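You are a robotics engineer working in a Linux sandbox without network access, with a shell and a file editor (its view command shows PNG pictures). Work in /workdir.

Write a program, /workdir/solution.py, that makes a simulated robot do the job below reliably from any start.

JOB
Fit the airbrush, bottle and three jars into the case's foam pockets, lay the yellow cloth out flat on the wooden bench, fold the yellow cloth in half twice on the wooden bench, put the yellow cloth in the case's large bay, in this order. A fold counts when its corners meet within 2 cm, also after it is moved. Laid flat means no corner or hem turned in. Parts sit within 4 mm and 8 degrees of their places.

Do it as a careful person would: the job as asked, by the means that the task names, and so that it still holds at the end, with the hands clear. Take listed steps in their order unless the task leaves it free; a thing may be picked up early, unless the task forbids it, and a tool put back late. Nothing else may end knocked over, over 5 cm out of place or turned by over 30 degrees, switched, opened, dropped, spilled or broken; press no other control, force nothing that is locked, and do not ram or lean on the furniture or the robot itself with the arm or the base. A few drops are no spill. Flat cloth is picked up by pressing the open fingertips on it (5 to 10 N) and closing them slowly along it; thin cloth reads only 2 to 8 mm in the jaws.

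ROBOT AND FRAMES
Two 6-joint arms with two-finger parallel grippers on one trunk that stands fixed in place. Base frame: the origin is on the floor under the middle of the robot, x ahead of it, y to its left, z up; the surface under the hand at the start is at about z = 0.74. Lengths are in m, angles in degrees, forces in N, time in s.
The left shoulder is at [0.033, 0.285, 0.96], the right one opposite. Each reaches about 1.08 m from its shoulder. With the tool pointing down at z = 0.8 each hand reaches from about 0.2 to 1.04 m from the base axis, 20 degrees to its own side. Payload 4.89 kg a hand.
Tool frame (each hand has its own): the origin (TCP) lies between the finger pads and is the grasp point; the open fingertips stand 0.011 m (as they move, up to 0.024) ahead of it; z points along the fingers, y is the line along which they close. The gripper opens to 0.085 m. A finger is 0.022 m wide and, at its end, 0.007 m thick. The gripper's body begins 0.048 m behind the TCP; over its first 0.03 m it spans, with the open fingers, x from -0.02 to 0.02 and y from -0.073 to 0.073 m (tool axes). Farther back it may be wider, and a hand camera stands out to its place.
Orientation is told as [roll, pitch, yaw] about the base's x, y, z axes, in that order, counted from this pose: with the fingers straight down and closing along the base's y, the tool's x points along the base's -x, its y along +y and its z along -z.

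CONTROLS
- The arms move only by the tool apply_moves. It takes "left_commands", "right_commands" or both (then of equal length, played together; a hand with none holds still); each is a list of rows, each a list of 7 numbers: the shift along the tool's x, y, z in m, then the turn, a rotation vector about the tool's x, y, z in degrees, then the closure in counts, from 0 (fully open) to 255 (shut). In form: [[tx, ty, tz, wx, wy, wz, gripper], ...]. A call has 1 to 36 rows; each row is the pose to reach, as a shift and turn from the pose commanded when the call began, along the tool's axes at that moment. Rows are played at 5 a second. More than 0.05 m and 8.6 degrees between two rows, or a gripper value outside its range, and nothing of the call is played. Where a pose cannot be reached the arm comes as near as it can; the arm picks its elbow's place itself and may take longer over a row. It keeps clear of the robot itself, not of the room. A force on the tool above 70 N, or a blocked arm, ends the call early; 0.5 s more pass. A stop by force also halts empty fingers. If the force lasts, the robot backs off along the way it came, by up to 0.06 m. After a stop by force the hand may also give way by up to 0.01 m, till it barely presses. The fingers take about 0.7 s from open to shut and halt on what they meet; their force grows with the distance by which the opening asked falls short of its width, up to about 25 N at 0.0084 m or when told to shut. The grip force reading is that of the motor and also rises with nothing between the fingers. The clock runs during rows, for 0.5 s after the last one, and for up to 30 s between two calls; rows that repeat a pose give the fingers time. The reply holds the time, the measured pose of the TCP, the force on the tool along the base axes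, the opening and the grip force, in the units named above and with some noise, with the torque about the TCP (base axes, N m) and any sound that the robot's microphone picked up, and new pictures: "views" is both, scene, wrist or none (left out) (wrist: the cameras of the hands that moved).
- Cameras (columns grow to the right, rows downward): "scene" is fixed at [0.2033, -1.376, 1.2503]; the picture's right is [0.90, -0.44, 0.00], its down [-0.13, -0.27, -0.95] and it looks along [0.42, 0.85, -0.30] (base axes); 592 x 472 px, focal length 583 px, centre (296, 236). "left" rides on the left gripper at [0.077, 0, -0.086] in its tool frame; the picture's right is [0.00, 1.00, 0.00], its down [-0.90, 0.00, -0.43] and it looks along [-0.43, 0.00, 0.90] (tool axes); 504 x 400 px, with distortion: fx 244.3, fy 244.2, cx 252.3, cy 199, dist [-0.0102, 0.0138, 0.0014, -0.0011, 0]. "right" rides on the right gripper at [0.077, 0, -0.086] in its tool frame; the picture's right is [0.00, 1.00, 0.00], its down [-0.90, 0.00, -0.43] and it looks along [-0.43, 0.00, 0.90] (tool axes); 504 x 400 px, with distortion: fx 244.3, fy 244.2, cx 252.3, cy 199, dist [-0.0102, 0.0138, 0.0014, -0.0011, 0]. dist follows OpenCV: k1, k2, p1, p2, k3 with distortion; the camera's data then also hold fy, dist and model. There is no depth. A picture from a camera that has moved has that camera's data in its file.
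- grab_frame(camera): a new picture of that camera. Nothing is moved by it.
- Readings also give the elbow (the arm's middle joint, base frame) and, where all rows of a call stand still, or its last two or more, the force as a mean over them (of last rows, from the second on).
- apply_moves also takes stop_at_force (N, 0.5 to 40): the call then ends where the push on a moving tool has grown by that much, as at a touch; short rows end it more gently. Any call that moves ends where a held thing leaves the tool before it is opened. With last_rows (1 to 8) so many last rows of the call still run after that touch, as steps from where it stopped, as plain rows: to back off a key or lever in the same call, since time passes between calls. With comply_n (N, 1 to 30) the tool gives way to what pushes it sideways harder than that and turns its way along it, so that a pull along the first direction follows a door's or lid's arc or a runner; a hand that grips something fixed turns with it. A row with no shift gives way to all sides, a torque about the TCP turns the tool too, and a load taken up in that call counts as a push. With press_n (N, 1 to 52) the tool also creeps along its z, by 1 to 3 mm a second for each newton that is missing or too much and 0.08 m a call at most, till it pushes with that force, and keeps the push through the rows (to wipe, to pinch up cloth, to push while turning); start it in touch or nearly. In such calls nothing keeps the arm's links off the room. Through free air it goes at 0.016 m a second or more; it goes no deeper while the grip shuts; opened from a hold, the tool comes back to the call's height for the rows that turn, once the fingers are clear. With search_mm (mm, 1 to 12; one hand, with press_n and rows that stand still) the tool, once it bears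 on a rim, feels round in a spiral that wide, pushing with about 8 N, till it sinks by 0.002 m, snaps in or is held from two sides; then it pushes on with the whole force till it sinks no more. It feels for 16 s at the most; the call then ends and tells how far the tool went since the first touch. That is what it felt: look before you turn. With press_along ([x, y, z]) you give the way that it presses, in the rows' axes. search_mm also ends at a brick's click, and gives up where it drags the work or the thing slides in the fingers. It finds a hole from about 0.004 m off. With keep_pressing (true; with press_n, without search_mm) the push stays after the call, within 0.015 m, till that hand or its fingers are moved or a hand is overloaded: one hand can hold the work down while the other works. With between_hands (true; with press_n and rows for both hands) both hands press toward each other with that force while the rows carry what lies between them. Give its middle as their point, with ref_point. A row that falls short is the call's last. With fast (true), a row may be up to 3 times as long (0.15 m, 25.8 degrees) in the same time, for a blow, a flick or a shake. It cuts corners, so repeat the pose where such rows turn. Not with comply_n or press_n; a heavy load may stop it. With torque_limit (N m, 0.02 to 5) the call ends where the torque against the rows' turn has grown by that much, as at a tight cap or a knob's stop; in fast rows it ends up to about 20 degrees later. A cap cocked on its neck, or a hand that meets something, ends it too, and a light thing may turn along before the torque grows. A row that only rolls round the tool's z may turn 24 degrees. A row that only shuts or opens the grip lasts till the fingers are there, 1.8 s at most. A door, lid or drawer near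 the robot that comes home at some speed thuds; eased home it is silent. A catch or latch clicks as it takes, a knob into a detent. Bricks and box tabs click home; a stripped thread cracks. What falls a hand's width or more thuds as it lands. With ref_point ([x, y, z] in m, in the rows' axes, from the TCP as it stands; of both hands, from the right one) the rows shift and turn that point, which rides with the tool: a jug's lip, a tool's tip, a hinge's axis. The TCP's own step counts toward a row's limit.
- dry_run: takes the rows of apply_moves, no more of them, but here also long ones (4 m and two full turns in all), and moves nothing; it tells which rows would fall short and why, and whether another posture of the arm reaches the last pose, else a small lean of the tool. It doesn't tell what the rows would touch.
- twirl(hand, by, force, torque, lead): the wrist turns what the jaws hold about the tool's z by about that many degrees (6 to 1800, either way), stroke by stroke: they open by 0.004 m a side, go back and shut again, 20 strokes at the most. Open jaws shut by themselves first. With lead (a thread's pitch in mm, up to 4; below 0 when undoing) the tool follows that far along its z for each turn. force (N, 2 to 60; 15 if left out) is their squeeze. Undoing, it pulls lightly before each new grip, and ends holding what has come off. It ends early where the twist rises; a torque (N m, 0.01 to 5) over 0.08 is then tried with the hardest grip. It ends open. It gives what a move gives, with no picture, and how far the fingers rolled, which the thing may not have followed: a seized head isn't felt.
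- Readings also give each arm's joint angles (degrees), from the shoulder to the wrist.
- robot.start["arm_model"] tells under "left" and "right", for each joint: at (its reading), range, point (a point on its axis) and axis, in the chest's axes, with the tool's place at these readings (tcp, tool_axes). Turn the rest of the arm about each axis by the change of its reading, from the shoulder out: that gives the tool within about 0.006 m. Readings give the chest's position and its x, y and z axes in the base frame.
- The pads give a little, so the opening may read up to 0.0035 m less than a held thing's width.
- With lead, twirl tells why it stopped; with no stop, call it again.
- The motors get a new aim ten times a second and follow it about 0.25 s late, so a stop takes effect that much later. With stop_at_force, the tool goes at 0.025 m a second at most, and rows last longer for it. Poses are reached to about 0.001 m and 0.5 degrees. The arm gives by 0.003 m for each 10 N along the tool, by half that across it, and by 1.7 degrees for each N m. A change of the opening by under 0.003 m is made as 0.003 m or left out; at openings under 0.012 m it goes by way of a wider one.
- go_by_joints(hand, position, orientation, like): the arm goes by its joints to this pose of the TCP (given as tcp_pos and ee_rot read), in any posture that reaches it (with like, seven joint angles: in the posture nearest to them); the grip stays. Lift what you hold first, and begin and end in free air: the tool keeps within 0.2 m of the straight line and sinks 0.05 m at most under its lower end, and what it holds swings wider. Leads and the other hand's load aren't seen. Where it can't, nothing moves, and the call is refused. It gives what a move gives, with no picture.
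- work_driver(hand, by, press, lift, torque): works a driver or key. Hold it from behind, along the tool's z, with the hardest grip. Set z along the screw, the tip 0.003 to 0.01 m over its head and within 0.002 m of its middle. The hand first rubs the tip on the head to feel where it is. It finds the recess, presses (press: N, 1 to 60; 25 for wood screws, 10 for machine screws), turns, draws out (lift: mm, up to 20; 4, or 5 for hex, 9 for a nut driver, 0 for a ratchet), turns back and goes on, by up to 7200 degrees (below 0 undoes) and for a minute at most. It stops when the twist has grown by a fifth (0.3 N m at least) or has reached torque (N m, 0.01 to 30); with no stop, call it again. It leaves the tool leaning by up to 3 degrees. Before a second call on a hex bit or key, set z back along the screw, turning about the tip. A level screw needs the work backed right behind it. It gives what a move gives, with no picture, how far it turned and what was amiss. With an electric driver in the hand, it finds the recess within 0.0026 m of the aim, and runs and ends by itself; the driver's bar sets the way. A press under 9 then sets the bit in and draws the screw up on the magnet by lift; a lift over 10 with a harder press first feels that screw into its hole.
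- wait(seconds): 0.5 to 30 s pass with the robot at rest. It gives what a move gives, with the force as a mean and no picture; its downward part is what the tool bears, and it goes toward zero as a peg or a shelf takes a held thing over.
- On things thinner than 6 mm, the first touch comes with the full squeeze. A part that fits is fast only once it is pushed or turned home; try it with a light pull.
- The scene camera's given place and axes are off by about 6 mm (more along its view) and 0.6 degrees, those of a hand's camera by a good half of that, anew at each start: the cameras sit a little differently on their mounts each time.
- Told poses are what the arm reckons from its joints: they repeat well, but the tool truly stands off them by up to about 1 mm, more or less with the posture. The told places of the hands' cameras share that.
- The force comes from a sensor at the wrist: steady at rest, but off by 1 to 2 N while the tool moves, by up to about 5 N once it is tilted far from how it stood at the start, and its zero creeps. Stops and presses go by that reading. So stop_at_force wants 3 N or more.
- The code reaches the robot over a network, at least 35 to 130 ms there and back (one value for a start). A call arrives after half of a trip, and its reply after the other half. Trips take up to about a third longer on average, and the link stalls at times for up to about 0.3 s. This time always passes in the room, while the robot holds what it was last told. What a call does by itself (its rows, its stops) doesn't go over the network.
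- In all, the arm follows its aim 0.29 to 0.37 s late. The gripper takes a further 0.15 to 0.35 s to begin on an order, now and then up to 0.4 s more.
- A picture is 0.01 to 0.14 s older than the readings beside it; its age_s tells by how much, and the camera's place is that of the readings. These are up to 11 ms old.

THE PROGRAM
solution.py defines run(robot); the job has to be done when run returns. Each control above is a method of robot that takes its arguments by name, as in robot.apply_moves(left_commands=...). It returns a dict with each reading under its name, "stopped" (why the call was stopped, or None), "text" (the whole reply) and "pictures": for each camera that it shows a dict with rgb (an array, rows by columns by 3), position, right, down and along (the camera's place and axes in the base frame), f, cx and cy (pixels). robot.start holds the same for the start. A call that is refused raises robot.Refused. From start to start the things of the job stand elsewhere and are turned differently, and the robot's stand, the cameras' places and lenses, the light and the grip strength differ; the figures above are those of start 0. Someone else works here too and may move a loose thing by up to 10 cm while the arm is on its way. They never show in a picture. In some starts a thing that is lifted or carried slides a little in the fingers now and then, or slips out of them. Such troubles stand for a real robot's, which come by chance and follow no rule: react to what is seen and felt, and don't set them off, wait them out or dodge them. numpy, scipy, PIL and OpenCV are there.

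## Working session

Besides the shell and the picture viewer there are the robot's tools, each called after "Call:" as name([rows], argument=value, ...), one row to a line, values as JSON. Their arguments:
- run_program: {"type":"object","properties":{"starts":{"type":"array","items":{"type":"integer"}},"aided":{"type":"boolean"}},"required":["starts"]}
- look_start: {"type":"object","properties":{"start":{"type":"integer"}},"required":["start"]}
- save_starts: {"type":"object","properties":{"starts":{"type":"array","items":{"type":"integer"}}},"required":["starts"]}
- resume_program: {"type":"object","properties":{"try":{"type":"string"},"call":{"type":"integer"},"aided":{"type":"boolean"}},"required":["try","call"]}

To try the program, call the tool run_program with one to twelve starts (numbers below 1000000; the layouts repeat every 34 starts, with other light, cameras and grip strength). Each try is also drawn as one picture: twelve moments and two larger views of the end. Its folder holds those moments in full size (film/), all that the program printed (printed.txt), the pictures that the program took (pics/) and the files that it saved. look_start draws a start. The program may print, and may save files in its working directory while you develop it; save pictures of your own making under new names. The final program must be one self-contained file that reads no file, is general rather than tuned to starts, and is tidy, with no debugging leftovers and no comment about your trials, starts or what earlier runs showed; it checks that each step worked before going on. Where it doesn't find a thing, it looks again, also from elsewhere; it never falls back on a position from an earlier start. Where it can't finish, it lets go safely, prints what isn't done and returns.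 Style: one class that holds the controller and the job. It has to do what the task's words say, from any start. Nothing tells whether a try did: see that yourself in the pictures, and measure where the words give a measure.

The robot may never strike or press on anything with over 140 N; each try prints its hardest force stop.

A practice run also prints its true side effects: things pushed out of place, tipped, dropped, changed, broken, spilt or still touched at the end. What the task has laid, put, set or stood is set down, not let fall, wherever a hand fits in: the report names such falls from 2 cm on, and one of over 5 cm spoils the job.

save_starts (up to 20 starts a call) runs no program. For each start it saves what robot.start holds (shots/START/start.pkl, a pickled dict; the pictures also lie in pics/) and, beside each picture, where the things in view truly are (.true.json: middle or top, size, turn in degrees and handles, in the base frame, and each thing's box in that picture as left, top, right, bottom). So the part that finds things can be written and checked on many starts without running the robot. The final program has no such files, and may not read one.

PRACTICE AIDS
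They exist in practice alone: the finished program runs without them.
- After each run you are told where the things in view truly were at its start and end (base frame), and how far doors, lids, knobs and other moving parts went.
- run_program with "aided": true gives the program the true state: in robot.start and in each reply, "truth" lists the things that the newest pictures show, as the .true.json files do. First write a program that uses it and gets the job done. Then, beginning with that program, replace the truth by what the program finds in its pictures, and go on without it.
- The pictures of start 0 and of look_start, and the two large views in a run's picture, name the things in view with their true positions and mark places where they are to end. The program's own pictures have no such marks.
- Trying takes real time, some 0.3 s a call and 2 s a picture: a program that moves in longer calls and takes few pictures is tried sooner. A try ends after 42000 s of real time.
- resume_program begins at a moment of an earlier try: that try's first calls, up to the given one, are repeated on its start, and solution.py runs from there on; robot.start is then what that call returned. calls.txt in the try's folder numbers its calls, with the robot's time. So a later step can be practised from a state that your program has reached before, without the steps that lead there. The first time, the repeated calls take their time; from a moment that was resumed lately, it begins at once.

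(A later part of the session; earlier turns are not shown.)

```bash
cd /workdir && cat src/50_pack.py
```

```text
    # ------------------------------------------------------------------ packing the parts

    def place_of(self, index):
        """A part as it would sit in one of the pockets."""
        kind, place = PLACES[index]
        p, R = placed(self.case, (place, np.eye(3)))
        return Record(kind=kind, p=p, R=R)

    def packed_parts(self):
        return [self.place_of(index) for index in self.packed]

    def stands_empty(self, index, views):
        """Whether a pocket's orange floor shows."""
        place = self.place_of(index)
        floor = at_height(place.p, self.top + POCKET_FLOOR) + (np.linspace(-0.05, 0.05, 21)[:, None] * place.R[:, 0] if index == 0 else 0.007 * RING)
        shares = [sample(tinted(view, "orange") * view.seen, project(view, floor)).mean() for view in views]
        return max(shares) > 0.35

    def part_in(self, index, views):
        """The part that is in or on a pocket, as it is seen; with whether it sits as it should."""
        place = self.place_of(index)
        kind, starts = place.kind, [(place.p, place.R)]
        if kind is AIRBRUSH:
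            starts += [(place.p + 0.007 * UP, place.R @ turn(toward(way), 9)) for way in range(0, 360, 90)]
        fits = [refine_part(kind if kind is AIRBRUSH else sunk(kind), views, *start) for start in starts]
        part = max(fits, key=lambda fit: fit.score + 0.04 * (fit is fits[0]))
        part.kind, part.views, part.steady = kind, views, False
        off, axis = middle_of(part) - middle_of(place), 0 if kind is AIRBRUSH else 2
        part.sits = (part.score > (0.55 if kind is AIRBRUSH else 0.25) and norm(off[:2]) < 0.0035 and -0.008 < off[2] < 0.0055
                     and degrees_between(part.R[:, axis], place.R[:, axis]) < 6)
        return part

    def loose_parts(self, views, wanted):
        """The parts that the views show and that aren't packed yet."""
        kinds = {kind.name: kind for index, (kind, _) in enumerate(PLACES) if index not in self.packed}.values()
        on_bench = lambda p: self.bench.near < p[0] < self.bench.far and self.bench.right < p[1] < self.bench.left + 0.02
        unpacked = lambda p: all(outside(part_box(part), p) > 0.008 for part in self.packed_parts())
        found = distinct([part for kind in kinds for part in find_parts(kind, views, self.top, lambda p: on_bench(p) and wanted(p))])
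        return [self.grounded(part, views) for part in found if unpacked(middle_of(part))]

    def ground(self, points, margin=0.0):
        """The height of what things rest on at the points."""
        under = [box for name, box in self.boxes.items() if name == "board"] + case_boxes(self.case)[:2]
        return np.max([np.where(outside(box, points) < margin, box.top, self.top) for box in under], axis=0)

    def grounded(self, part, views):
        """A part as it was found, put on what it rests on where it is about there; steady if it lies true on that."""
        kind, p, R = part.kind, part.p, part.R
        flat = kind is AIRBRUSH or lying(part)
        feet = p + np.array([[-0.04, 0, 0], [0.02, 0, 0]]) @ R.T if kind is AIRBRUSH else middle_of(part)[None]
        ground, tilt = self.ground(feet).max(), degrees_between(R[:, 2], UP)
        over = middle_of(part)[2] - ground - (kind.radius if flat else kind.length / 2)
        steady = min(tilt, abs(tilt - 90)) < (20 if kind is AIRBRUSH else 8) and over < 0.005
        if steady:
            R = turn(UP, heading(R[:, 2])) @ turn([0, 1, 0], 90) if lying(part) else turn(UP, heading(R[:, 0]))
            p = middle_of(part) - over * UP - (kind is not AIRBRUSH) * kind.length / 2 * R[:, 2]
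        return Record(kind=kind, p=p, R=R, score=part.score, views=views, steady=steady and self.ground(feet, -0.004).min() == ground)

    def search_parts(self, round_number):
        """Looks for the loose parts all over the bench; later rounds also look from nearer by and into the case."""
        views = self.survey()
        if self.case is None:
            raise Trouble("the case isn't to be seen")
        if round_number:
            shift = 0.04 * (round_number % 3 - 1)
            views = self.sweep([(x + shift, left, left - 0.5) for x, left in itertools.product((0.36, 0.5, 0.64, 0.78), (0.5, 0.25))], 0.22)
        self.parts = self.loose_parts(views, lambda p: round_number > 0 or outside(self.boxes["case"], p) > 0)

    def inspect(self, point):
        """Looks closely at a place and notes the parts round it; gives those."""
        top = max([box.top for box in map(part_box, self.parts) if outside(box, point) < 0.02], default=self.top)
        views = self.close_up(point, max(top + 0.065, self.top + 0.13))
        found = self.loose_parts(views, lambda p: norm((p - point)[:2]) < 0.13)
        self.parts = found + [part for part in self.parts if norm((middle_of(part) - point)[:2]) > 0.05
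                              and all(outside(part_box(new), middle_of(part)) > 0.008 for new in found)]
        return found

    def obstacles(self, but):
        """Boxes for all that fingers must keep off, but for one part."""
        parts = [part for part in self.parts if part is not but] + self.packed_parts()
        at_home = but.kind is AIRBRUSH and norm((but.p - self.place_of(0).p)[:2]) < 0.008
        return ([box for name, box in self.boxes.items() if name == "board"] + [part_box(part) for part in parts],
                [] if at_home else case_boxes(self.case))

    def hand_room(self, hand, pose, opening, boxes):
        """Clearance of an arm and its fingers; height over a thing counts fourfold."""
        gap = min(self.room(hand, *pose), self.apart({hand: pose, OTHER[hand]: self.park(OTHER[hand])}))
        points = pose[0] + finger_points(opening) @ pose[1].T
        return min(gap, 4 * (points[:, 2].min() - self.top),
                   *(np.maximum(outside(box, points), 4 * (points[:, 2] - box.top)).min() for box in boxes))

    def bare(self, points):
        """How far points are from anything but bare wood."""
        return sample(self.bench.bare, ((np.asarray(points) - self.bench.grid[0, 0])[..., 1::-1]) / MAP_STEP)

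    def grips_on(self, part):
        """Ways to take a part, the best first: the hand, its pose, the part's pose with it, and the fingers' slant to the part."""
        kind, axis = part.kind, part.R[:, 2]
        if kind is AIRBRUSH:
            choices = [(part.R, 0, behind, flip, 0) for behind in (0.0048, 0.0025) for flip in (0, 180)]
        elif lying(part):
            R = turn(UP, heading(axis)) @ turn([0, 1, 0], degrees_between(axis, UP))
            choices = [(R @ turn(UP, roll), slant, kind.radius * share, flip, min(abs(slant - 45), 25) + 2 * abs(roll))
                       for slant, share, flip, roll in itertools.product((45, 35, 55, 65, 90, 110), (0.5, 0.2), (0, 180), (0, 18, -18))]
        else:
            R = turn(np.cross(UP, axis), degrees_between(axis, UP)) if axis[2] < 0.99 else np.eye(3)
            choices = [(R @ turn(UP, yaw), 0, 0.0, 0, 0) for yaw in range(0, 360, 15)]
            choices += [(R @ turn(UP, yaw), 25, 0.002, flip, 60) for yaw in range(0, 360, 30) for flip in (0, 180)]
        boxes, found = sum(self.obstacles(part), []), []
        for hand, (R, slant, behind, flip, cost) in itertools.product(HANDS, choices):
            axes = R @ turn([0, 1, 0], -slant) @ tool(yaw=flip)
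            grip = backed((part.p + part.R @ kind.grip_at, axes), finger_reach(2 * kind.radius) - behind)
            if self.room(hand, *grip) < -0.004:
                continue
            gap = min(self.hand_room(hand, backed(grip, back), 2 * kind.radius + 0.016, boxes) for back in (0, 0.035, 0.07))
            if gap > -0.004:
                roll = abs(self.posture(hand, *grip).joints[5])
                merit = min(gap, 0.009) + 0.6 * behind - 1e-4 * cost - 1e-5 * roll
                found.append((merit, Record(hand=hand, pose=grip, held=relative(grip, (part.p, R)), slant=slant, gap=gap)))
        found = [grip for _, grip in sorted(found, key=lambda entry: -entry[0])]
        return [grip for grip in found if grip.gap > 0.003] or found

    @staticmethod
    def tool_for(held, pose):
        """The tool's pose that puts what it holds at a pose."""
        R = pose[1] @ held[1].T
        return pose[0] - R @ held[0], R

    def carry_way(self, kind, start, end):
        """Waypoints that carry a part just clear of what lies between two poses."""
        line = np.linspace(start[0], end[0], 20)
        boxes = [*self.boxes.values(), *([self.heap] if self.heap else []), *map(part_box, self.parts + self.packed_parts())]
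        tops = [box.top for box in boxes if outside(box, line).min() < max(0.07, 0.7 * kind.length) and outside(box, start[0]) > -0.1]
        height = max(max(tops, default=self.top) + 0.015 + kind.hang, start[0][2] + 0.025, end[0][2] + 0.04)
        return [(at_height(p, height), R) for p, R in (start, end)]

    def can_carry(self, kind, hand, start, end):
        way = [start] + self.carry_way(kind, start, end)
        legs = self.between(hand, way[1], way[2])[0]
        rows = {hand: [legs(t) for t in np.linspace(0, 1, 12)], OTHER[hand]: [self.park(OTHER[hand])] * 12}
        return self.leeway(rows) > 0.004

    def pocket_for(self, part, grips):
        """A grip and an empty pocket that the part can go to straight away, with its turn there; or None."""
        kind = part.kind
        if lying(part) or not part.steady:
            return None
        yaws = (0,) if kind is AIRBRUSH else (0, 180, 20, -20, 160, -160)
        for grip, index, yaw in itertools.product(grips, range(len(PLACES)), yaws):
            if PLACES[index][0] is kind and index not in self.packed and not grip.slant:
                place = self.place_of(index)
                end = self.tool_for(grip.held, (place.p, place.R @ turn(UP, yaw)))
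                if (self.hand_room(grip.hand, end, 2 * kind.radius + 0.012, self.obstacles(part)[0]) > 0.004
                        and self.room(grip.hand, *lifted(end, 0.12), margin=6.0) > 0.01 and self.can_carry(kind, grip.hand, grip.pose, end)):
                    return grip, index, yaw
        return None

    def spot_for(self, part, grips):
        """A grip, and the part's pose on bare wood that both hands reach: standing if it can be stood. Or None."""
        kind, grid = part.kind, self.bench_grid(0.02)
        grid = grid[self.within_reach("left", grid, 0.36, 0.86) & self.within_reach("right", grid, 0.36, 0.86)]
        boxes = sum(self.obstacles(part), [])
        for grip in [grip for grip in grips if grip.slant < 90][:5] + [grip for grip in grips if grip.slant >= 90][:5]:
            goals = []
            for yaw in range(0, 360, 30):
                R = turn(UP, yaw) @ turn([0, 1, 0], 90 * (grip.slant >= 90))
                height = kind.radius if kind is AIRBRUSH or grip.slant >= 90 else 0.0
                ends = np.array([-0.065, 0, 0.065])[:, None] * R[:, 0] if kind is AIRBRUSH else np.array([0, kind.length])[:, None] * R[:, 2]
                under = grid[:, None] + np.vstack([ends, -0.06 * (R @ grip.held[1].T)[:, 2]])
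                gap = np.min([self.bare(under) + 0.02 * (np.arange(len(ends) + 1) == len(ends))] + [outside(box, under) for box in boxes], axis=(0, 2))
                merit = np.minimum(gap, 0.075) - 0.03 * np.linalg.norm(grid[:, :2] - [0.55, 0], axis=1) - 0.02 * R[0, 2]
                goals += [(merit[k], (grid[k] + height * UP, R)) for k in np.argsort(-merit)[:24:2] if gap[k] > kind.radius + 0.012]
            for _, goal in sorted(goals, key=lambda entry: -entry[0])[:80]:
                end = self.tool_for(grip.held, goal)
                if (min(self.hand_room(grip.hand, backed(end, back), 2 * kind.radius + 0.016, boxes) for back in (0, 0.05)) > 0.008
                        and self.can_carry(kind, grip.hand, grip.pose, end)):
                    return grip, goal
        return None

    def take(self, part, grip):
        """Closes the jaws on a part, if it is still where it was."""
        kind, hand = part.kind, grip.hand
        self.come(hand, backed(grip.pose, 0.07), 2 * kind.radius + 0.016 + np.clip(2 * grip.gap - 0.012, 0, 0.008))
        view = add_marks(self.look(hand))
        seen = refine_part(kind, part.views + [view], part.p, part.R)
        if part_scores(kind, [view], seen.p[None], seen.R)[0] < 0.25:
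            raise Trouble(f"the {kind.name} has moved")
        p = grip.pose[0] + (middle_of(seen) - middle_of(part)) * [1, 1, 0]
        if not self.go(hand, p, speed=0.025, stop_at_force=6) and norm(self.pose(hand)[0] - p) > 0.004:
            self.move({hand: [backed(self.pose(hand), 0.06)]}, speed=0.06)
            raise Trouble(f"the fingers met something on the way to the {kind.name}")
        self.jaws([hand], 0.0, rows=3)
        self.jaws([hand], 0.0)
        if not self.holds(hand, kind):
            self.let_go(hand, kind)
            raise Trouble(f"the jaws missed the {kind.name}")

    def holds(self, hand, kind):
        return -0.007 < self.opening(hand) - 2 * kind.radius < 0.004

    def let_go(self, hand, kind):
        self.jaws([hand], max(self.opening(hand), 2 * kind.radius) + 0.013, rows=3)
        self.rest()
        self.move({hand: [backed(self.pose(hand), 0.065)]}, speed=0.08)

    def bring(self, hand, kind, end):
        """Carries a held part till the tool is over a pose, and looks."""
        if not self.move({hand: self.carry_way(kind, self.pose(hand), end)}, speed=0.15, turn_speed=36) or not self.holds(hand, kind):
            raise Trouble(f"the {kind.name} was lost on the way")
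        return self.look(hand)

    def lower(self, hand, end):
        """Lowers the tool toward a pose, feeling its way over the last stretch; gives how far short it stopped."""
        if self.move({hand: [(at_height(end[0], self.pose(hand)[0][2]), end[1]), lifted(end, 0.022)]}, speed=0.06, turn_speed=20):
            self.move({hand: [lifted(end, -0.006)]}, speed=0.01, stop_at_force=5)
        return self.pose(hand)[0][2] - end[0][2]

    def set_down(self, part, grip, goal):
        """Sets a held part down on bare wood; False where something is in the way there."""
        end = self.tool_for(grip.held, goal)
        view = self.bring(grip.hand, part.kind, end)
        held = Record(kind=part.kind, p=goal[0] + self.pose(grip.hand)[0] - end[0], R=goal[1])
        hide(view, [body + way for body in part_bodies(held) for way in (0.008 * RING[::6] - 0.005 * UP)])
        pixels = project(view, at_height(goal[0], self.top) + (part.kind.radius + 0.008) * RING)
        seen = sample(view.seen, pixels) > 0.99
        if (sample(tinted(view, "wood") ** 0.3, pixels)[seen] < 0.3).sum() > 4:
            return False
        self.lower(grip.hand, end)
        self.let_go(grip.hand, part.kind)
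        self.parts.append(Record(kind=part.kind, p=goal[0], R=goal[1], score=1.0))
        return True

    def fit_in(self, part, grip, index, yaw):
        """Puts a held part into a pocket; False where it doesn't go in."""
        hand, kind = grip.hand, part.kind
        end = lambda: self.tool_for(grip.held, (self.place_of(index).p, self.case[1] @ turn(UP, yaw)))
        for _ in range(2):
            view = self.bring(hand, kind, end())
            p, R = placed(self.pose(hand), grip.held)
            if not self.check_case([view], [Record(kind=kind, p=p, R=R)]):
                return False
            short = self.lower(hand, end())
            if 0.003 < short < 0.02 and self.holds(hand, kind):
                self.play({hand: [self.pose(hand)] * 3}, press_n=8, search_mm=4)
            if self.pose(hand)[0][2] - end()[0][2] < 0.005 or not self.holds(hand, kind):
                self.let_go(hand, kind)
                return True
        return False

    def check_pockets(self, indices):
        """Looks which of some pockets hold their parts as they should; a part that sits badly counts as loose."""
        places = [self.place_of(index) for index in indices]
        views = [add_marks(view) for view in self.close_up(np.mean([place.p for place in places], axis=0), self.top + CLEAR_HEIGHT)]
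        if not self.check_case(views, places):
            self.survey()
            if not self.check_case(views, [self.place_of(index) for index in indices]):
                return False
        for index in indices:
            self.packed.discard(index)
            if not self.stands_empty(index, views):
                part = self.part_in(index, views)
                if part.sits:
                    self.packed.add(index)
                else:
                    self.advance(part)
                    return False
        return self.packed.issuperset(indices)

    def advance(self, part):
        """Takes a part one step on: into its pocket, or else to where it is better to be had. False if it is hemmed in."""
        grips = self.grips_on(part)
        plan = self.pocket_for(part, grips) or self.spot_for(part, grips)
        if not plan:
            return False
        grip, into_pocket = plan[0], len(plan) == 3
        self.take(part, grip)
        self.parts = [other for other in self.parts if other is not part]
        origin = self.pose(grip.hand)
        if not (self.fit_in if into_pocket else self.set_down)(part, *plan):
            self.bring(grip.hand, part.kind, origin)
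            self.lower(grip.hand, origin)
            self.let_go(grip.hand, part.kind)
            raise Trouble(f"the {part.kind.name} couldn't be put where it was to go")
        if into_pocket:
            self.packed.add(plan[1])
            self.check_pockets([plan[1]])
        return True

    def pack(self):
        """Fits all parts into their pockets."""
        searches, put_off = 0, []
        for _ in range(PACK_STEPS):
            missing = [kind for index, (kind, _) in enumerate(PLACES) if index not in self.packed]
            try:
                if not missing:
                    if self.check_pockets(range(len(PLACES))):
                        return
                    continue
                due = [part for kind in missing for part in sorted(self.parts, key=lambda part: -part.score) if part.kind is kind]
                if not due:
                    if searches > 4:
                        break
                    self.search_parts(searches)
                    searches += 1
                    continue
                point = middle_of(min(due, key=lambda part: sum(norm(middle_of(part) - p) < 0.03 for p in put_off)))
                kind = min(due, key=lambda part: norm(middle_of(part) - point)).kind
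                found = [part for part in self.inspect(point) if part.kind is kind and norm((middle_of(part) - point)[:2]) < 0.05]
                if found:
                    put_off.append(middle_of(found[0]))
                    if self.advance(found[0]):
                        searches, put_off = 0, []
            except Trouble as trouble:
                print("trying again:", trouble)
                self.rise(HANDS)
                self.parts = []
        raise Trouble("not every part is in its pocket")
```

```bash
cd /workdir && cat src/60_space.py src/70_air.py src/75_lay.py src/dev.py exp/p1.py
```

```text
    # ------------------------------------------------------------------ room on the bench

    def free(self, points, lowest=0.0, edge=True):
        """Level distance of points from the bench's ends and from all that stands higher than so much on it."""
        x, y = points[..., 0], points[..., 1]
        gaps = [self.bench.far - x, self.bench.left - y, y - self.bench.right] + [x - self.bench.near] * edge
        return np.min(gaps + [outside(box, points) for box in self.boxes.values() if box.top > self.top + lowest], axis=0)

    def bench_grid(self, step):
        x, y = np.mgrid[max(self.bench.near, 0.3):1.0:step, -0.45:0.55:step]
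        return np.column_stack([x.ravel(), y.ravel(), np.full(x.size, self.top)])

    def within_reach(self, hand, points, nearest=0.33, farthest=0.88):
        span = np.linalg.norm((points - self.arms[hand].base)[..., :2], axis=-1)
        return (span > nearest) & (span < farthest)

    # ------------------------------------------------------------------ the cloth in the air

    def side_poses(self, hand, point, pitches):
        """Headings and axes in which a hand may come at a hanging point, the easiest first."""
        ahead = heading(point - self.arms[hand].base)
        inward = -np.sign(self.arms[hand].base[1])
        for swing, pitch in itertools.product((0, 15, -15, 30, -30, 45, 60), pitches):
            course = ahead + inward * swing
            yield toward(course), tool(0, pitch, course)

    def station(self, holder):
        """A place high over free bench to hang the cloth, and a pose from which the other hand sees it there."""
        hand = OTHER[holder]
        grid = self.bench_grid(0.02)
        grid = grid[self.within_reach(holder, grid, 0.36, 0.70) & self.within_reach(hand, grid, 0.55, 0.9)]
        merit = np.minimum(self.free(grid, 0.02), 0.14) - 0.15 * np.abs(grid[:, 1])
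        for spot in grid[np.argsort(-merit)]:
            place = spot + HANG_HEIGHT * UP
            if self.room(holder, place, tool(), margin=3.0) < 0:
                continue
            for course, R in self.side_poses(hand, place, (-62, -52)):
                p = spot + 0.22 * UP - 0.29 * course - R @ CAMERA_PLACE
                if self.room(hand, p, R) > 0.025:
                    return place, (p, R)
        raise Trouble("there is no room to hang the cloth up")

    def hanging_length(self, holder):
        """How far the cloth hangs below the holder, roughly."""
        p, view = self.pose(holder)[0], self.look("scene")
        across = unit(np.cross(UP, p - view.origin))
        drops = np.arange(0.03, 0.47, 0.005)
        sheet = p - drops[:, None, None] * UP + np.arange(-0.13, 0.13, 0.003)[:, None] * across
        seen = (sample(yellow(view), project(view, sheet)) > 0.5).any(axis=1)
        return float(drops[seen].max()) if seen.sum() > 8 else 0.0

    def hanging_shape(self, holder, length):
        """Spins the hanging cloth before the other hand's camera; gives its lower end as points in the holder's axes."""
        step = 0.003
        grid = np.mgrid[-0.135:0.135:step, -0.135:0.135:step, length - 0.11:length + 0.05:step].reshape(3, -1).T
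        way = -np.sign(self.posture(holder, *self.pose(holder)).joints[5] * self.arms[holder].sign[5]) or 1.0
        for k in range(4):
            if k:
                self.go(holder, R=self.pose(holder)[1] @ turn(UP, 45 * way), turn_speed=42)
            p, R = self.pose(holder)
            view = self.look(OTHER[holder])
            possible = grown(yellow(view), 1) | ~view.seen
            grid = grid[sample(possible, project(view, p + grid @ R.T)) > 0.5]
        return grid

    @staticmethod
    def hold_on(shape, rise):
        """Where to take the hanging shape (holder's axes, z downward), so far above its lowest tip.

        Gives the grasp point and the level direction from which to come."""
        length = np.sort(shape[:, 2])[-3]
        tip = shape[shape[:, 2] > length - 0.006].mean(axis=0)
        end = shape[(shape[:, 2] > length - rise - 0.012) & (np.linalg.norm(shape - tip, axis=1) < 0.03 + 1.6 * rise)]
        band = end[end[:, 2] < length - rise + 0.012]
        best = None
        for course in range(0, 360, 10):
            frame = np.column_stack([toward(course), toward(course + 90), UP])
            back, side, _ = (band @ frame).T
            depth = max((tip @ frame)[0] - 0.002, back.max() - 0.03) if rise < 0.03 else back.max() - 0.014
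            point = frame @ [depth, np.median(side[back > depth - 0.02]), length - rise]
            behind, beside, down = ((shape - point) @ frame).T
            level = down > -0.014 - 0.36 * np.maximum(behind, -0.02)
            touched = level & (behind > -0.024) & (np.abs(beside) > 0.03) & (np.abs(beside) < 0.06)
            palm = (behind > 0.04) & (down > -0.03 - 0.36 * behind) & (np.abs(beside) < 0.07)
            cost = 0.5 * (touched.sum() + palm.sum()) + 10000 * side.std()
            if best is None or cost < best[0]:
                best = (cost, point, toward(course))
        return best[1:]

    def take_in_air(self, holder, point, outward):
        """The free hand takes the hanging cloth at a point given in the holder's axes."""
        hand = OTHER[holder]
        p, R = self.pose(holder)
        best = None
        for order, (course, axes) in enumerate(self.side_poses(hand, p, (-70, -60))):
            spun = tool(yaw=heading(course) + 180 - heading(TOOL_DOWN @ outward))
            for height in (0.14, 0.12, 0.17):
                place = at_height(p, self.top + height + point[2])
                target = place + spun @ point
                before = target - 0.085 * course
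                gap = min(self.room(holder, place, spun, margin=2.0), self.room(hand, target, axes), self.room(hand, before, axes))
                score = min(gap, 0.025) - 1e-4 * order
                if best is None or score > best[0]:
                    best = (score, place, spun, target, before, axes)
        _, place, spun, target, before, axes = best
        self.closure[hand] = self.counts(0.08)
        self.move({holder: [(place, spun)], hand: [(before - 0.02 * axes[:, 2], axes)]}, turn_speed=42)
        self.move({hand: [(before, axes), (target, axes)]}, speed=0.12)
        self.jaws([hand], 0.0, rows=2)
        return self.opening(hand) > HOLDS_CLOTH

    def level_hands(self, low, goals):
        """Swings the hand that holds the lower end up round the other one, till both are at their goals."""
        high = OTHER[low]
        start = {hand: self.pose(hand) for hand in HANDS}
        first, last = start[low][0] - start[high][0], goals[low][0] - goals[high][0]
        ways = {hand: self.between(hand, start[hand], goals[hand])[0] for hand in HANDS}
        targets = {hand: [] for hand in HANDS}
        for t in (0.25, 0.5, 0.75, 1.0):
            p, R = ways[high](t)
            line = unit(unit(first) * np.cos(t * np.pi / 2) + unit(last) * np.sin(t * np.pi / 2))
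            targets[high].append((p, R))
            targets[low].append((p + line * (norm(first) + t * (norm(last) - norm(first)) - 0.02 * np.sin(t * np.pi)),
                                 ways[low](t)[1]))
        return self.move(targets, speed=0.2, turn_speed=42)

    def abreast(self, middle, span, course=90.0):
        """Both hands pointing down, the left one at the course from the right one, their cameras outward."""
        return {hand: (middle + side * span / 2 * toward(course), tool(yaw=course - 90 - 90 * side))
                for hand, side in zip(HANDS, (1, -1))}

    def span(self):
        return norm(self.pose("left")[0] - self.pose("right")[0])

    def stretch(self, rows=12):
        """Draws the cloth taut between the hands, gently."""
        p, R = self.pose("left")
        away = R.T @ unit(p - self.pose("right")[0])
        self.play({"left": [(p, R)] * rows}, press_n=3, press_along=[float(v) for v in away])
        return self.span()

    # ------------------------------------------------------------------ pinching and laying

    def pinch(self, grips, opening, press=8, drift=None):
        """Pinches the lying cloth. While its jaws close, a hand drifts by so much, to let one finger stand still."""
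        for hand in grips:
            self.closure[hand] = self.counts(opening)
        goals = {hand: self.park(hand) for hand in HANDS}
        goals.update({hand: (p + 0.06 * UP, R) for hand, (p, R) in grips.items()})
        self.travel(goals, brisk=True)
        self.move({hand: [(p + 0.008 * UP, R)] for hand, (p, R) in grips.items()}, speed=0.07)
        share = [0.0] * 4 + list(np.linspace(0, 1, 9)[1:]) + [1.0] * 2
        rows = {hand: [(self.pose(hand)[0] + t * (drift[hand] if drift else 0), self.pose(hand)[1]) for t in share]
                for hand in grips}
        self.play(rows, {hand: [round(self.closure[hand] + t * (255 - self.closure[hand])) for t in share] for hand in grips},
                  press_n=press)
        self.shift(list(grips), 0.025 * UP, speed=0.06)
        return all(self.opening(hand) > HOLDS_CLOTH for hand in grips)

    def unpinch(self, outward, opening, pull=0.01, press=5):
        """Sets the pinched pleats down and draws them flat, opening the jaws with the fingertips on the cloth."""
        self.move({hand: [(at_height(self.pose(hand)[0] - 0.012 * way, self.top + FINGER_REACH + 0.004), self.pose(hand)[1])]
                   for hand, way in outward.items()}, speed=0.04)
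        share = [0.0] * 3 + list(np.linspace(0, 1, 8)[1:]) + [1.0]
        rows = {hand: [(self.pose(hand)[0] + t * (opening / 2 + 0.012 + pull) * way, self.pose(hand)[1]) for t in share]
                for hand, way in outward.items()}
        self.play(rows, {hand: [self.counts(t * opening) for t in share] for hand in outward}, press_n=press)
        self.shift(list(outward), 0.07 * UP, speed=0.12)

    def grip_choices(self, places):
        """Poses for hands that close along given directions at given places, the roomiest first."""
        found = []
        for flips in itertools.product((-90, 90), repeat=len(places)):
            grips = {hand: (at_height(p, self.top + FINGER_REACH), tool(yaw=heading(closing) + flip))
                     for (hand, (p, closing)), flip in zip(places.items(), flips)}
            gap = min(self.apart({**{hand: self.park(hand) for hand in HANDS}, **grips}),
                      *(self.room(hand, *grips[hand], margin=2.5) for hand in grips))
            if gap > 0.004:
                roll = sum(max(abs(self.posture(hand, *grips[hand]).joints[5]) - 100, 0) for hand in grips)
                found.append((min(self.apart(grips), 0.1) * (len(grips) - 1) - 0.001 * roll, grips))
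        return [grips for _, grips in sorted(found, key=lambda entry: -entry[0])]

    @staticmethod
    def in_frame(poses, out):
        """Poses as seen from their middle, looking in the direction out."""
        frame, middle = turn(UP, out), np.mean([p for p, _ in poses.values()], axis=0)
        return {hand: (frame.T @ (p - middle) * [1, 1, 0], frame.T @ R) for hand, (p, R) in poses.items()}

    def drag_way(self, hold, end, out, depth, slide=0.08, height=0.045, tilt=0.0):
        """Waypoints that lay down cloth hanging so deep under the fingers, trailing as they move in the direction out."""
        frame, touch = turn(UP, out), depth + FINGER_REACH
        steps = [(-depth - slide, touch + 0.03, 0), (-depth - slide + 0.005, touch + 0.012, 0), (-depth, touch - 0.02, 0),
                 (-0.02, height + 0.008, tilt), (0.0, height, tilt)]
        return {hand: [(at_height(end + frame @ (p + [x, 0, 0]), self.top + z), frame @ turn([0, 1, 0], lean) @ R)
                       for x, z, lean in steps] for hand, (p, R) in hold.items()}

    def plan_lay(self, grips, facing, outline, depth, final, **way):
        """Finds where to lay what the hands hold. The outline is seen from their middle, looking as they will drag."""
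        grid, hold = self.bench_grid(0.015), self.in_frame(grips, facing)
        found = []
        for out in range(-180, 180, 10):
            frame, ends = turn(UP, out), grid
            if abs(wrap(out - facing)) > 120 or (len(hold) == 2 and unit(frame @ (hold["left"][0] - hold["right"][0]))[1] < -0.01):
                continue
            for hand, (p, _) in hold.items():
                ends = ends[self.within_reach(hand, ends + frame @ p, 0.33, 0.9)
                            & self.within_reach(hand, ends + frame @ (p - [depth + 0.08, 0, 0]), 0.3, 0.85)]
            if len(ends):
                lying = ends[:, None] + outline @ frame.T
                gap = np.minimum(self.free(lying, 0.0 if final else 0.02).min(axis=1),
                                 self.free(lying - 0.07 * toward(out), 0.02, edge=False).min(axis=1) + 0.02)
                merit = np.minimum(gap, 0.045) + 0.1 * np.minimum(self.free(lying).min(axis=1), 0.08)
                merit -= 0.01 * abs(np.sin(np.radians(out))) + 0.03 * np.linalg.norm(lying.mean(axis=1)[:, :2] - [0.62, 0], axis=1)
                found += [(merit[k], gap[k], ends[k], out) for k in np.argsort(-merit)[:12]]
        for _, gap, end, out in sorted(found, key=lambda entry: -entry[0])[:100]:
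            points = self.drag_way(hold, end, out, depth, **way)
            if self.leeway({hand: [(grips[hand][0] + 0.05 * UP, grips[hand][1])] + points[hand] for hand in hold}) > 0.008:
                return Record(hold=hold, points=points, end=end, out=out, gap=gap)
        return None

    def carry_to(self, goals):
        """Carries the cloth between both hands to their goals, turning the pair as one."""
        start = {hand: self.pose(hand) for hand in HANDS}
        middles = [(poses["left"][0] + poses["right"][0]) / 2 for poses in (start, goals)]
        lines = [poses["left"][0] - poses["right"][0] for poses in (start, goals)]
        swing = wrap(heading(lines[1]) - heading(lines[0]))
        targets = {hand: [] for hand in HANDS}
        for t in np.linspace(0, 1, 2 + int(abs(swing) / 15))[1:]:
            line = toward(heading(lines[0]) + t * swing) * (norm(lines[0]) + t * (norm(lines[1]) - norm(lines[0])))
            for hand, side in zip(HANDS, (0.5, -0.5)):
                targets[hand].append((middles[0] + t * (middles[1] - middles[0]) + side * line,
                                      turn(UP, (t - 1) * swing) @ goals[hand][1]))
        return self.move(targets, speed=0.18)

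    def drag(self, points):
        return (self.move({hand: way[1:-1] for hand, way in points.items()}, speed=0.12)
                and self.move({hand: way[-1:] for hand, way in points.items()}, speed=0.06))


import pickle, time, sys, os, json
LOG = open('dev.txt', 'w', buffering=1)
_print = print
def say(*a): _print(*a, file=LOG)
def print(*a, **k): say('PRINT', *a); _print(*a, **k)
np.set_printoptions(precision=4, suppress=True, linewidth=200)
mm = lambda v: np.round(1000 * np.asarray(v, float), 1)
class Tap:
    def __init__(s, robot, job): s.r, s.j, s.start, s.Refused, s.n = robot, job, robot.start, robot.Refused, 0; s.spent = {}
    def __getattr__(s, name):
        f = getattr(s.r, name)
        def g(**k):
            s.n += 1; t = time.time()
            if t - s.j.t0 > s.j.limit: raise SystemError('real time is up')
            out = f(**k); s.spent[name] = s.spent.get(name, 0) + time.time() - t
            if name == 'grab_frame': s.j.frame = out
            return out
        return g
class Dev(Job):
    def __init__(s, robot):
        s.log = []; s.t0 = time.time(); s.limit = 1800
        super().__init__(Tap(robot, s))
        s.T = robot.start.get('truth')
    def look(s, camera, tag=''):
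        v = super().look(camera)
        s.T = s.frame.get('truth', s.T)
        v.index = len(s.log); tag = tag or ' '.join(sys._getframe(k).f_code.co_name for k in (1, 2, 3) if sys._getframe(k).f_code.co_name[0] != '<')
        tag = tag.replace('look ', '')
        s.log.append(dict(cam=camera, tag=tag, pic=s.frame['pictures'][camera], truth=s.frame.get('truth'), mount=s.mount[camera], wood=s.wood.get(camera), call=s.robot.n,
                          reading={k: x for k, x in s.reading.items() if k not in ('pictures', 'text', 'arm_model', 'truth')}))
        say('  look', v.index, camera, tag, 'call', s.robot.n)
        return v
    def play(s, poses, closures=None, **o):
        lee = s.leeway(poses)
        ok = super().play(poses, closures, **o)
        r = s.reading
        say('   [%d %.0f/%.0f]' % (s.robot.n, r['clock'], time.time() - s.t0), ' | '.join(f"{h[0]} {r[h+'_tcp_pos']} {r[h+'_ee_rot']} w={r[h+'_gripper_width']} F={r[h+'_ft_force']}" for h in poses), 'lee %.3f' % lee, (r['stopped'] or '')[:70],
              *[l[:200] for l in r['text'].split('\n') if 'out of reach' in l or 'sound' in l or 'heard' in l or 'search' in l])
        return ok
    def true(s, name):
        return [o for o in (s.T or []) if o['name'] == name]
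    def versus(s, part):
        T = s.true({'jar': 'mixing jar', 'bottle': 'cleaner bottle', 'airbrush': 'airbrush'}[part.kind.name]); m = middle_of(part)
        txt = f'{part.kind.name} {getattr(part,"score",0):.2f} at {m.round(3)} tilt {degrees_between(part.R[:,2],UP):.0f}'
        if T:
            o = min(T, key=lambda o: norm(m - o['centre'])); txt += f' err {mm(m - o["centre"])} true tilt {o["tilt"]}'
        return txt
    def inspect(s, point):
        f = super().inspect(point); say('INSPECT', point.round(3), [s.versus(p) for p in f]); return f
    def search_parts(s, n):
        super().search_parts(n); say('SEARCH', n, [s.versus(p) for p in s.parts])
    def note_case(s, views, guess, reaches):
        x, q = fit_case(views, s.top, guess, reaches); ok = super().note_case(views, guess, reaches); T = s.true('airbrush case')
        say('CASE', x.round(4), round(q, 2), *([mm(x[:2] - T[0]['centre'][:2]), round(wrap(x[2] - T[0]['yaw']), 1)] if T else [])); return ok
    def take(s, part, grip):
        say('TAKE', s.versus(part), grip.hand, 'slant', grip.slant, 'gap %.3f' % grip.gap); super().take(part, grip); say('TOOK', s.opening(grip.hand))
    def lower(s, hand, pose):
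        d = super().lower(hand, pose); say('LOWER', mm(d), s.force(hand)); return d
    def part_in(s, index, views):
        part = super().part_in(index, views); say('SITS', index, part.sits, s.versus(part), 'off', mm(middle_of(part) - middle_of(s.place_of(index)))); return part
    def stands_empty(s, index, views):
        e = super().stands_empty(index, views)
        if e: say('EMPTY', index)
        return e
    def cloth(s, cam='scene', tag=''):
        s.look(cam, tag); c = s.true('yellow cloth')[0]
        say('CLOTH', tag, {k: c[k] for k in c if k not in ('name', 'box', 'corners')})
        return np.array(c['own_corners'])
    def save(s):
        say('TIME', round(time.time() - s.t0), {k: round(v) for k, v in s.robot.spent.items()}, 'cpu', round(time.process_time()), 'pictures', len(s.log))
        pickle.dump(s.log, open('log.pkl', 'wb'))


def run(robot):
    j = Dev(robot)
    try:
        experiment(j)
    except Exception as e:
        import traceback; say(traceback.format_exc()); print('ERR', repr(e)[:120])
    finally:
        j.save()

def experiment(j):
    j.calibrate(); j.pack(); j.rise(HANDS); print('packed', round(j.reading['clock']))
```

```bash
cd /workdir && cat exp/common.py exp/c5.py tools/lib.py tools/ed.py tools/show.sh tools/fake.py tools/build.py
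```

```text
def which_start(j):
    import os
    return int(os.getcwd().split('start')[-1].split('_')[0])
def setup(j):
    T=json.load(open(f'/workdir/shots/{which_start(j)%34}/pics/000_scene.true.json'))['things']
    get=lambda n:[o for o in T if o['name']==n]
    b=get('wooden bench')[0]['top']
    j.bench=Record(near=b[0]-.395,far=b[0]+.395,left=b[1]+.595,right=b[1]-.595)
    for n,top in(('airbrush case',.80),('airbrush board',.748)):
        o=get(n)[0]; j.boxes[n]=box_at(o['centre'],o['yaw'],o['size'],top)
    j.boxes['shirt']=box_at([b[0]+.1,b[1]+.387],0,[.26,.26],.85)
    for k,o in enumerate(get('mixing jar')+get('cleaner bottle')): j.boxes[k]=box_at(o['centre'],0,[.06,.06],.74+2*(o['centre'][2]-.74))
import json
def overhead(j,p,z=1.14,tag=''):
    h='left' if p[1]>-.02 else 'right'
    best=None
    for yaw in (0,heading(p-j.arms[h].base),90,-90,180):
        R=tool(0,0,yaw); q=at_height(p,z)-.085*toward(yaw)-R@CAMERA_PLACE
        if j.room(h,q,R)>.01: break
    j.travel({h:(q,R),OTHER[h]:j.park(OTHER[h])},brisk=True,opening=.085); return j.cloth(h,tag)
def cloth_mid(j): return np.array(j.true('yellow cloth')[0]['centre'])
def near(j,C,h):
    d=np.linalg.norm(C-j.pose(h)[0],axis=1); return int(d.argmin()),round(float(d.min()),3)
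def let_go(j,hands,w=.05,by=None):
    j.jaws(hands,w,rows=2); j.move({h:[(j.pose(h)[0]+(by if by is not None else 0),j.pose(h)[1]),(j.pose(h)[0]+(by if by is not None else 0)+.08*UP,j.pose(h)[1])] for h in hands},speed=.15)
def bite(j):
    mid=cloth_mid(j); overhead(j,mid,tag='heap'); v=add_colours(as_view(j.log[-1]['pic']))
    m=patches(yellow(v),100)[0]; P=on_plane(v,np.argwhere(opened(m,6))[:,::-1],j.top+.02); c=P.mean(0)
    d=np.linalg.norm(P-c,axis=1)+.5*np.minimum(j.free(P),.06); far=P[d.argmax()]; u=unit(far-c); p=far-.025*u
    A='right' if p[1]<.2 else 'left'
    g=j.grip_choices({A:(p,np.cross(UP,u))})[0]; ok=j.pinch(g,.06,6); say('bite',ok,j.opening(A)); j.shift([A],.2*UP)
    return A
def open_in_air(j,rise):
    A=bite(j); side={'left':1,'right':-1}
    for rnd in range(5):
        B=OTHER[A]; place,view=j.station(A)
        j.closure[B]=0; j.move({A:[j.pose(A),(place,j.pose(A)[1])],B:[(j.pose(B)[0]+[0,.05*side[B],0],j.pose(B)[1]),view]})
        L=j.hanging_length(A)
        if L<.1: say('lost'); A=bite(j); continue
        j.go(A,at_height(place,min(place[2],j.top+.15+L)))
        S=j.hanging_shape(A,L); L2=S[:,2].max(); C=np.array(j.true('yellow cloth')[0]['own_corners'])
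        p,R=j.pose(A); say('AIR',rnd,'len',L,round(L2,3),'true low',(C[C[:,2].argmin()]-p)@R,'held',near(j,C,A),j.opening(A))
        done=L2>.37 and rnd>0
        hold=j.hold_on(S,rise if done else .022); ok=j.take_in_air(A,*hold); C=j.cloth(B,'took'); say('AIR hold',hold,ok,j.opening(B),near(j,C,B),(C[near(j,C,B)[0]]-j.pose(B)[0])@j.pose(B)[1])
        if not ok: j.jaws([B],.08); j.go(B,j.pose(B)[0]-.08*j.pose(B)[1][:,2]); continue
        d=j.span(); sp=max(d-.025,.17)
        j.level_hands(B,j.abreast(at_height(place,j.top+.38)+[0,0,0],sp))
        if done: return
        j.jaws([A],.085,rows=2); A=B
def tri_lay(j):
    d=j.stretch(); C=j.cloth('scene','diag'); say('AIR span',d,[near(j,C,h) for h in HANDS],C[:,2].min()-j.pose('left')[0][2])
    u,v=np.mgrid[0:1.01:.2,-1:1.01:.2]; out=np.c_[(.02-.27*u).ravel(),(v*(.24-.19*u)).ravel(),0*u.ravel()]
    g={h:j.pose(h) for h in HANDS}
    pl=max([p for p in (j.plan_lay(g,o,out,.22,False,height=.032) for o in (0,180)) if p],key=lambda p:p.gap); say('tri plan',pl.end,pl.out,pl.gap)
    j.carry_to({h:w[0] for h,w in pl.points.items()}); j.drag(pl.points); let_go(j,HANDS)
    return pl.end-.08*toward(pl.out)
def square(depth,half=.165):
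    u,v=np.mgrid[0:1.01:.125,-1:1.01:.25]; return np.c_[(.33*(1-u)-depth).ravel(),(v*half).ravel(),0*u.ravel()]
def sides(C): return np.array([norm(C[i]-C[(i+1)%4]) for i in range(4)]+[norm(C[0]-C[2]),norm(C[1]-C[3])])
exec(open('/workdir/exp/common.py').read())
def relay(j,C,V,first):
    mid=cloth_mid(j); v=add_colours(as_view(j.log[-1]['pic'])); m=yellow(v)
    A=np.array([toward(x) for x in range(0,360,10)])
    cover=[sample(m,project(v,c+.025*A)).mean() for c in C]
    opts=[]
    for i in range(4):
        for t in(1,-1):
            e=(i,(i+t)%4); a=unit((C[e[1]]-C[e[0]])*[1,1,0]); b=np.cross(UP,a); b*=np.sign(b@(mid-C[e[0]]))
            if a[1]>.2: continue
            opts.append((norm(C[e[0]]-C[e[1]])-.1*(abs(cover[e[0]]-.25)+abs(cover[e[1]]-.25))*first-.05*a[1],e,a,b))
    w=(.045,.045,.05)[V]; depth=(.27,.285,.30)[V]; pl=None
    for _,e,a,b in sorted(opts,key=lambda o:-o[0]):
        way={'left':(b,unit(a+b),unit(a+b))[V],'right':(b,unit(b-a),unit(b-a))[V]}
        places={h:(C[k]+(.014,.018,-.005)[V]*way[h]+w/2*way[h]+(V==0)*.016*a*sg,way[h]) for h,k,sg in zip(HANDS,e,(1,-1))}
        for g in j.grip_choices(places)[:2]:
            g2={h:(p+w/2*way[h],R) for h,(p,R) in g.items()}
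            pl=j.plan_lay(g2,heading(-b),square(depth),depth,True)
            if pl: break
        if pl and pl.gap>0: break
    if not pl: raise RuntimeError('no pair')
    ok=j.pinch(g,w,8,{h:w/2*way[h] for h in HANDS}); C2=j.cloth('left','pinched'); j.look('right','pinched')
    say('PINCH V',V,e,[j.opening(h) for h in HANDS],[(C2[k]-j.pose(h)[0])@np.column_stack([way[h],np.cross(UP,way[h]),UP]) for h,k in zip(HANDS,e)])
    if not ok:
        j.shift(HANDS,-.02*UP); let_go(j,HANDS); return mid
    j.move({h:[(j.pose(h)[0]+.12*UP+.08*b,j.pose(h)[1]),(at_height(j.pose(h)[0]+.14*b,j.top+depth+.055),j.pose(h)[1])] for h in HANDS},speed=.18)
    d0=j.span(); d=j.stretch(10); C2=j.cloth('scene','stretched'); say('STRETCH',d0,d,C2[:,2]-j.pose('left')[0][2],pl.end,pl.out,pl.gap)
    hold={h:(unit(p)*(d-.002)/2,R) for h,(p,R) in pl.hold.items()}
    pts=j.drag_way(hold,pl.end,pl.out,depth)
    j.carry_to({h:w[0] for h,w in pts.items()}); j.drag(pts); j.cloth('left','dragged')
    Rz=turn(UP,pl.out-heading(-b)); j.unpinch({h:-Rz@way[h] for h in HANDS},w,pull=(.01,.003,.003)[V])
    return pl.end-.13*toward(pl.out)
def fold(j,places,out,tilt,press,opening):
    g=j.grip_choices(places)[0]; H=list(g); middle=np.mean([p for p,R in g.values()],0)
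    ok=j.pinch(g,opening,press); depth=.165-opening/2
    pts=j.drag_way(j.in_frame(g,out),middle+.08*toward(out),out,depth,slide=.06,height=.036 if tilt else .03,tilt=tilt)
    j.move({h:[(at_height(j.pose(h)[0],pts[h][0][0][2]),j.pose(h)[1]),pts[h][0]] for h in H},speed=.12); C=j.cloth('scene','fold hang'); say('FOLD',tilt,[j.opening(h) for h in H],C[:,2]-j.pose(H[0])[0][2],(C-j.pose(H[0])[0])@toward(out))
    j.drag(pts); let_go(j,H,.025 if tilt else .05,by=(.035*toward(out)+.01*UP) if tilt else None)
def experiment(j):
    s=which_start(j); k=s//34; setup(j); open_in_air(j,.022); mid=tri_lay(j)
    for rnd in range(6):
        C=overhead(j,mid,tag='laid'); o=j.true('yellow cloth')[0]['lies_open']; print('open',o,end=' '); mid=cloth_mid(j); say('LAID',o,sides(C),C[:,2]-.74)
        if sides(C)[:4].min()>.305 and o>.93 and rnd>=3: break
        if rnd==5: return
        mid=relay(j,C,(k+rnd)%3,rnd==0)
    tilt=(0,35)[k%2]
    M=(C+np.roll(C,-1,0))/2; i=int(M[:,1].argmax()); l,r=M[i],M[(i+2)%4]; a=unit((l-r)*[1,1,0]); b=np.cross(UP,a); b*=np.sign(b[0])*(1 if mid[0]<.65 else -1)
    fold(j,{'left':(l-.022*a,b),'right':(r+.022*a,b)},heading(b),tilt,8,.05)
    C=overhead(j,mid,tag='fold1'); F=np.column_stack([a,b,UP]); say('FOLD1',((C-C[0])@F).tolist().__repr__() and ((C-C[0])@F).ravel()); print('fold1',np.sort(sides(C))[:2],end=' '); mid=cloth_mid(j)
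    h='left' if mid[1]>0 else 'right'; c=mid+a*((C.mean(0)-mid)@a); a*=(1 if j.free(c+.2*a)>j.free(c-.2*a) else -1)
    fold(j,{h:(c,a)},heading(a),tilt,10,.055)
    C=overhead(j,mid,tag='fold2'); say('FOLD2',((C-C[0])@np.column_stack([a,b,UP])).ravel()); print('fold2',sides(C).max(),end=' '); mid=cloth_mid(j)
    for n in range(2):
        V=(k+n)%3; K=C.mean(0); way=(unit(a+b),a,-a)[V]; w=.06
        p=(K+.02*way,K+.04*b+.02*a,mid+.085*a-.022*a)[V]
        g=j.grip_choices({h:(p,way)})[0]; g={h:(g[h][0]+.004*UP,turn(np.cross(way,UP),5)@g[h][1])}
        j.pinch(g,w,10,{h:w/2*way}); depth=(.18,.115,.115)[V]; out=heading(-way); g={h:j.pose(h)}
        pts=j.drag_way(j.in_frame(g,out),g[h][0],out,depth,slide=.05)
        j.move({h:[(at_height(g[h][0]+depth/2*way,pts[h][0][0][2]),g[h][1]),pts[h][0]]},speed=.12); C=j.cloth('scene','carry'); say('CARRY',V,j.opening(h),C[:,2]-j.pose(h)[0][2],sides(C).max())
        j.drag(pts); j.unpinch({h:-way},w); C=overhead(j,mid,tag='set'); say('SET',((C-C[0])@np.column_stack([a,b,UP])).ravel()); mid=cloth_mid(j)
        if sides(C).max()>.05: break
import pickle,json,sys,glob,os
sys.path.insert(0,'/workdir/tools')
from mont import mont
import build
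exec(build.source())
def log(run): return pickle.load(open(glob.glob(f'/workdir/runs/{run}/log.pkl')[0],'rb'))
def bgr(v,sc=1):
    im=np.ascontiguousarray(v.rgb[...,::-1]); return im if sc==1 else cv2.resize(im,None,fx=sc,fy=sc,interpolation=cv2.INTER_AREA if sc<1 else cv2.INTER_CUBIC)
def true(e,name): return [o for o in (e['truth'] or []) if o['name']==name]
def corners_on(e,sc=1):
    v=as_view(e['pic']); im=bgr(v,sc); c=true(e,'yellow cloth')
    if c:
        for k,p in enumerate(project(v,c[0]['own_corners'])*sc):
            cv2.circle(im,tuple(map(int,p)),4,(0,0,255),1); cv2.putText(im,str(k),(int(p[0])+5,int(p[1])),0,.4,(255,0,0),1)
    return im
def topview(e,mid,half=.22,res=.001,z=.742,mark=True):
    v=as_view(e['pic']); n=int(2*half/res); u=(np.arange(n)-n/2)*res
    P=np.stack(np.broadcast_arrays(mid[0]-u[:,None],mid[1]-u[None,:],z),-1); px=project(v,P).astype(np.float32)
    im=cv2.remap(bgr(v),px[...,0],px[...,1],cv2.INTER_CUBIC); c=true(e,'yellow cloth')
    if c and mark:
        for k,p in enumerate(c[0]['own_corners']):
            q=(int(n/2-(p[1]-mid[1])/res),int(n/2-(p[0]-mid[0])/res)); cv2.circle(im,q,3,(0,0,255),1); cv2.putText(im,f'{k}:{round((p[2]-.74)*1000)}',(q[0]+4,q[1]-3),0,.35,(255,0,0),1)
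    return im
def cloth_top(e,half=.22,res=.0012): return topview(e,true(e,'yellow cloth')[0]['centre'],half,res)
def rect(v,mid,yaw,hx,hy,res,z):
    """top view in a frame: x right, y up"""
    x=np.arange(-hx,hx,res); y=np.arange(hy,-hy,-res); X,Y=np.meshgrid(x,y)
    P=at_height(mid,z)+X[...,None]*toward(yaw)+Y[...,None]*toward(yaw+90); px=project(v,P).astype(np.float32)
    return cv2.remap(bgr(v),px[...,0],px[...,1],cv2.INTER_CUBIC)
def gamma(im,g=.6): return (255*(im/255.)**g).astype(np.uint8)

def rpose(r,h): return np.array(r[h+'_tcp_pos']),tool(*r[h+'_ee_rot'])
def mounts(s):
    f=f'/workdir/v/mount{s}.pkl'
    if not os.path.exists(f):
        st=pickle.load(open(f'/workdir/shots/{s}/start.pkl','rb')); M={'scene':np.zeros(6)}
        for h in HANDS:
            v=in_tool_axes(as_view(st['pictures'][h]),rpose(st,h)); V=[v]
            if s<12: V+=[Record(**{**vars(v),'rgb':e['pic']['rgb']}) for e in log(f'009_start{s}') if e['cam']==h and e['tag']=='survey']
            M[h],q=mount_error(V); M[h+'q']=q
        pickle.dump(M,open(f,'wb'))
    return pickle.load(open(f,'rb'))
def things(s): return json.load(open(f'/workdir/shots/{s}/pics/000_scene.true.json'))['things']
def cview(e,s):
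    v=add_colours(remounted(as_view(e['pic']),mounts(s%34)[e['cam']] if s<24 else np.zeros(6))); h=e['cam']
    if h!='scene':
        p,R=rpose(e['reading'],h); hide(v,[p+b@R.T for b in gripper_bodies(e['reading'][h+'_gripper_width'])])
    return v
def draw_part(im,v,part,col=(0,255,0),sc=1):
    for c,(P,W) in part_outline(part.kind,part.R.T@(v.origin-part.p)).items():
        for p in (project(v,part.p+P@part.R.T)+.5)*sc-.5: cv2.circle(im,tuple(np.round(np.clip(p,-9,3000)).astype(int).tolist()),0,col,-1)
def lview(e):
    v=add_colours(remounted(as_view(e['pic']),e['mount']),e['wood']); h=e['cam']
    if h!='scene':
        p,R=rpose(e['reading'],h); hide(v,[p+b@R.T for b in gripper_bodies(e['reading'][h+'_gripper_width'])])
    return v
def crop(im,c,w,h):
    im=cv2.copyMakeBorder(im,h,h,w,w,cv2.BORDER_CONSTANT); c=np.clip(np.round(c).astype(int),0,[im.shape[1]-2*w,im.shape[0]-2*h]); return im[c[1]+h//2:c[1]+h//2+h,c[0]+w//2:c[0]+w//2+w]
def true_part(kind,o):
    c=np.array(o['centre']); return Record(kind=kind,p=c-kind.length/2*UP,R=np.eye(3))
def sub(f,a,b,n=1):
    f='/workdir/src/'+f if '/' not in f else f
    s=open(f).read(); assert s.count(a)>=1,(f,a); open(f,'w').write(s.replace(a,b,n))
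def cut(f,a,b,new):
    f='/workdir/src/'+f if '/' not in f else f
    s=open(f).read(); i=s.index(a); k=s.index(b,i) if b else len(s); open(f,'w').write(s[:i]+new+s[k:])
#!/bin/bash
# show.sh run start "regex" [from] [count]
grep -E "^($3)" /workdir/runs/$1_start$2/dev.txt | sed -E 's/array//g; s/np.float64//g; s/([0-9]\.[0-9]{4})[0-9]+/\1/g; s/ +/ /g; s/\[ /[/g; s/([^0-9])0\./\1./g; s/\. / /g; s/\.\]/]/g' | tail -n +${4:-1} | head -${5:-60} | cut -c1-${W:-170}
"""Runs solution.py against a kinematic stand-in (no physics) to catch slips in the code."""
import pickle,json,sys,os,numpy as np
from scipy.spatial.transform import Rotation as Ro
class Fake:
    class Refused(Exception): pass
    def __init__(s,n,pics=None):
        s.start=pickle.load(open(f'/workdir/shots/{n}/start.pkl','rb')); s.start['truth']=json.load(open(f'/workdir/shots/{n}/pics/000_scene.true.json'))['things']
        s.r={k:v for k,v in s.start.items() if k not in('pictures','arm_model')}; s.r['text']=''; s.r['stopped']=None
    def apply_moves(s,left_commands=None,right_commands=None,fast=False,**k):
        D=np.diag([-1.,1,-1])
        for h,c in(('left',left_commands),('right',right_commands)):
            if c is None: continue
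            a=np.array([[0]*7]+c); m=3 if fast else 1
            assert len(c)<=36 and np.linalg.norm(np.diff(a[:,:3],axis=0),axis=1).max()<=.05*m,('step',np.linalg.norm(np.diff(a[:,:3],axis=0),axis=1).max())
            rs=Ro.from_rotvec(a[:,3:6],degrees=True); t=np.degrees((rs[:-1].inv()*rs[1:]).magnitude()).max(); assert t<=8.6*m,('turn',t)
            R=Ro.from_euler('xyz',s.r[h+'_ee_rot'],degrees=True).as_matrix()@D
            s.r[h+'_tcp_pos']=(s.r[h+'_tcp_pos']+R@a[-1,:3]).round(4).tolist()
            s.r[h+'_ee_rot']=Ro.from_matrix(R@rs[-1].as_matrix()@D).as_euler('xyz',degrees=True).round(1).tolist()
            s.r[h+'_gripper_width']=round(max(.0853*(1-a[-1,6]/255),.002),4); n=len(c)
        s.r['clock']+=n*.2+.6
        return dict(s.r)
    def wait(s,seconds): s.r['clock']+=seconds; return dict(s.r)
    def grab_frame(s,camera): return dict(pictures=s.start['pictures'],truth=s.start['truth'],text='',stopped=None)
"""build.py [experiment]: joins src into solution.py"""
import glob,sys
def source(): return ''.join(open(f).read() for f in sorted(glob.glob('/workdir/src/[0-9]*.py')))
if __name__=='__main__':
    s=source()
    if len(sys.argv)>1: s+=open('/workdir/src/dev.py').read()+open(f'/workdir/exp/{sys.argv[1]}.py').read()
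    else: s+='\ndef run(robot):\n    Job(robot).run()\n'
    compile(s,'solution.py','exec'); open('/workdir/solution.py','w').write(s)
```

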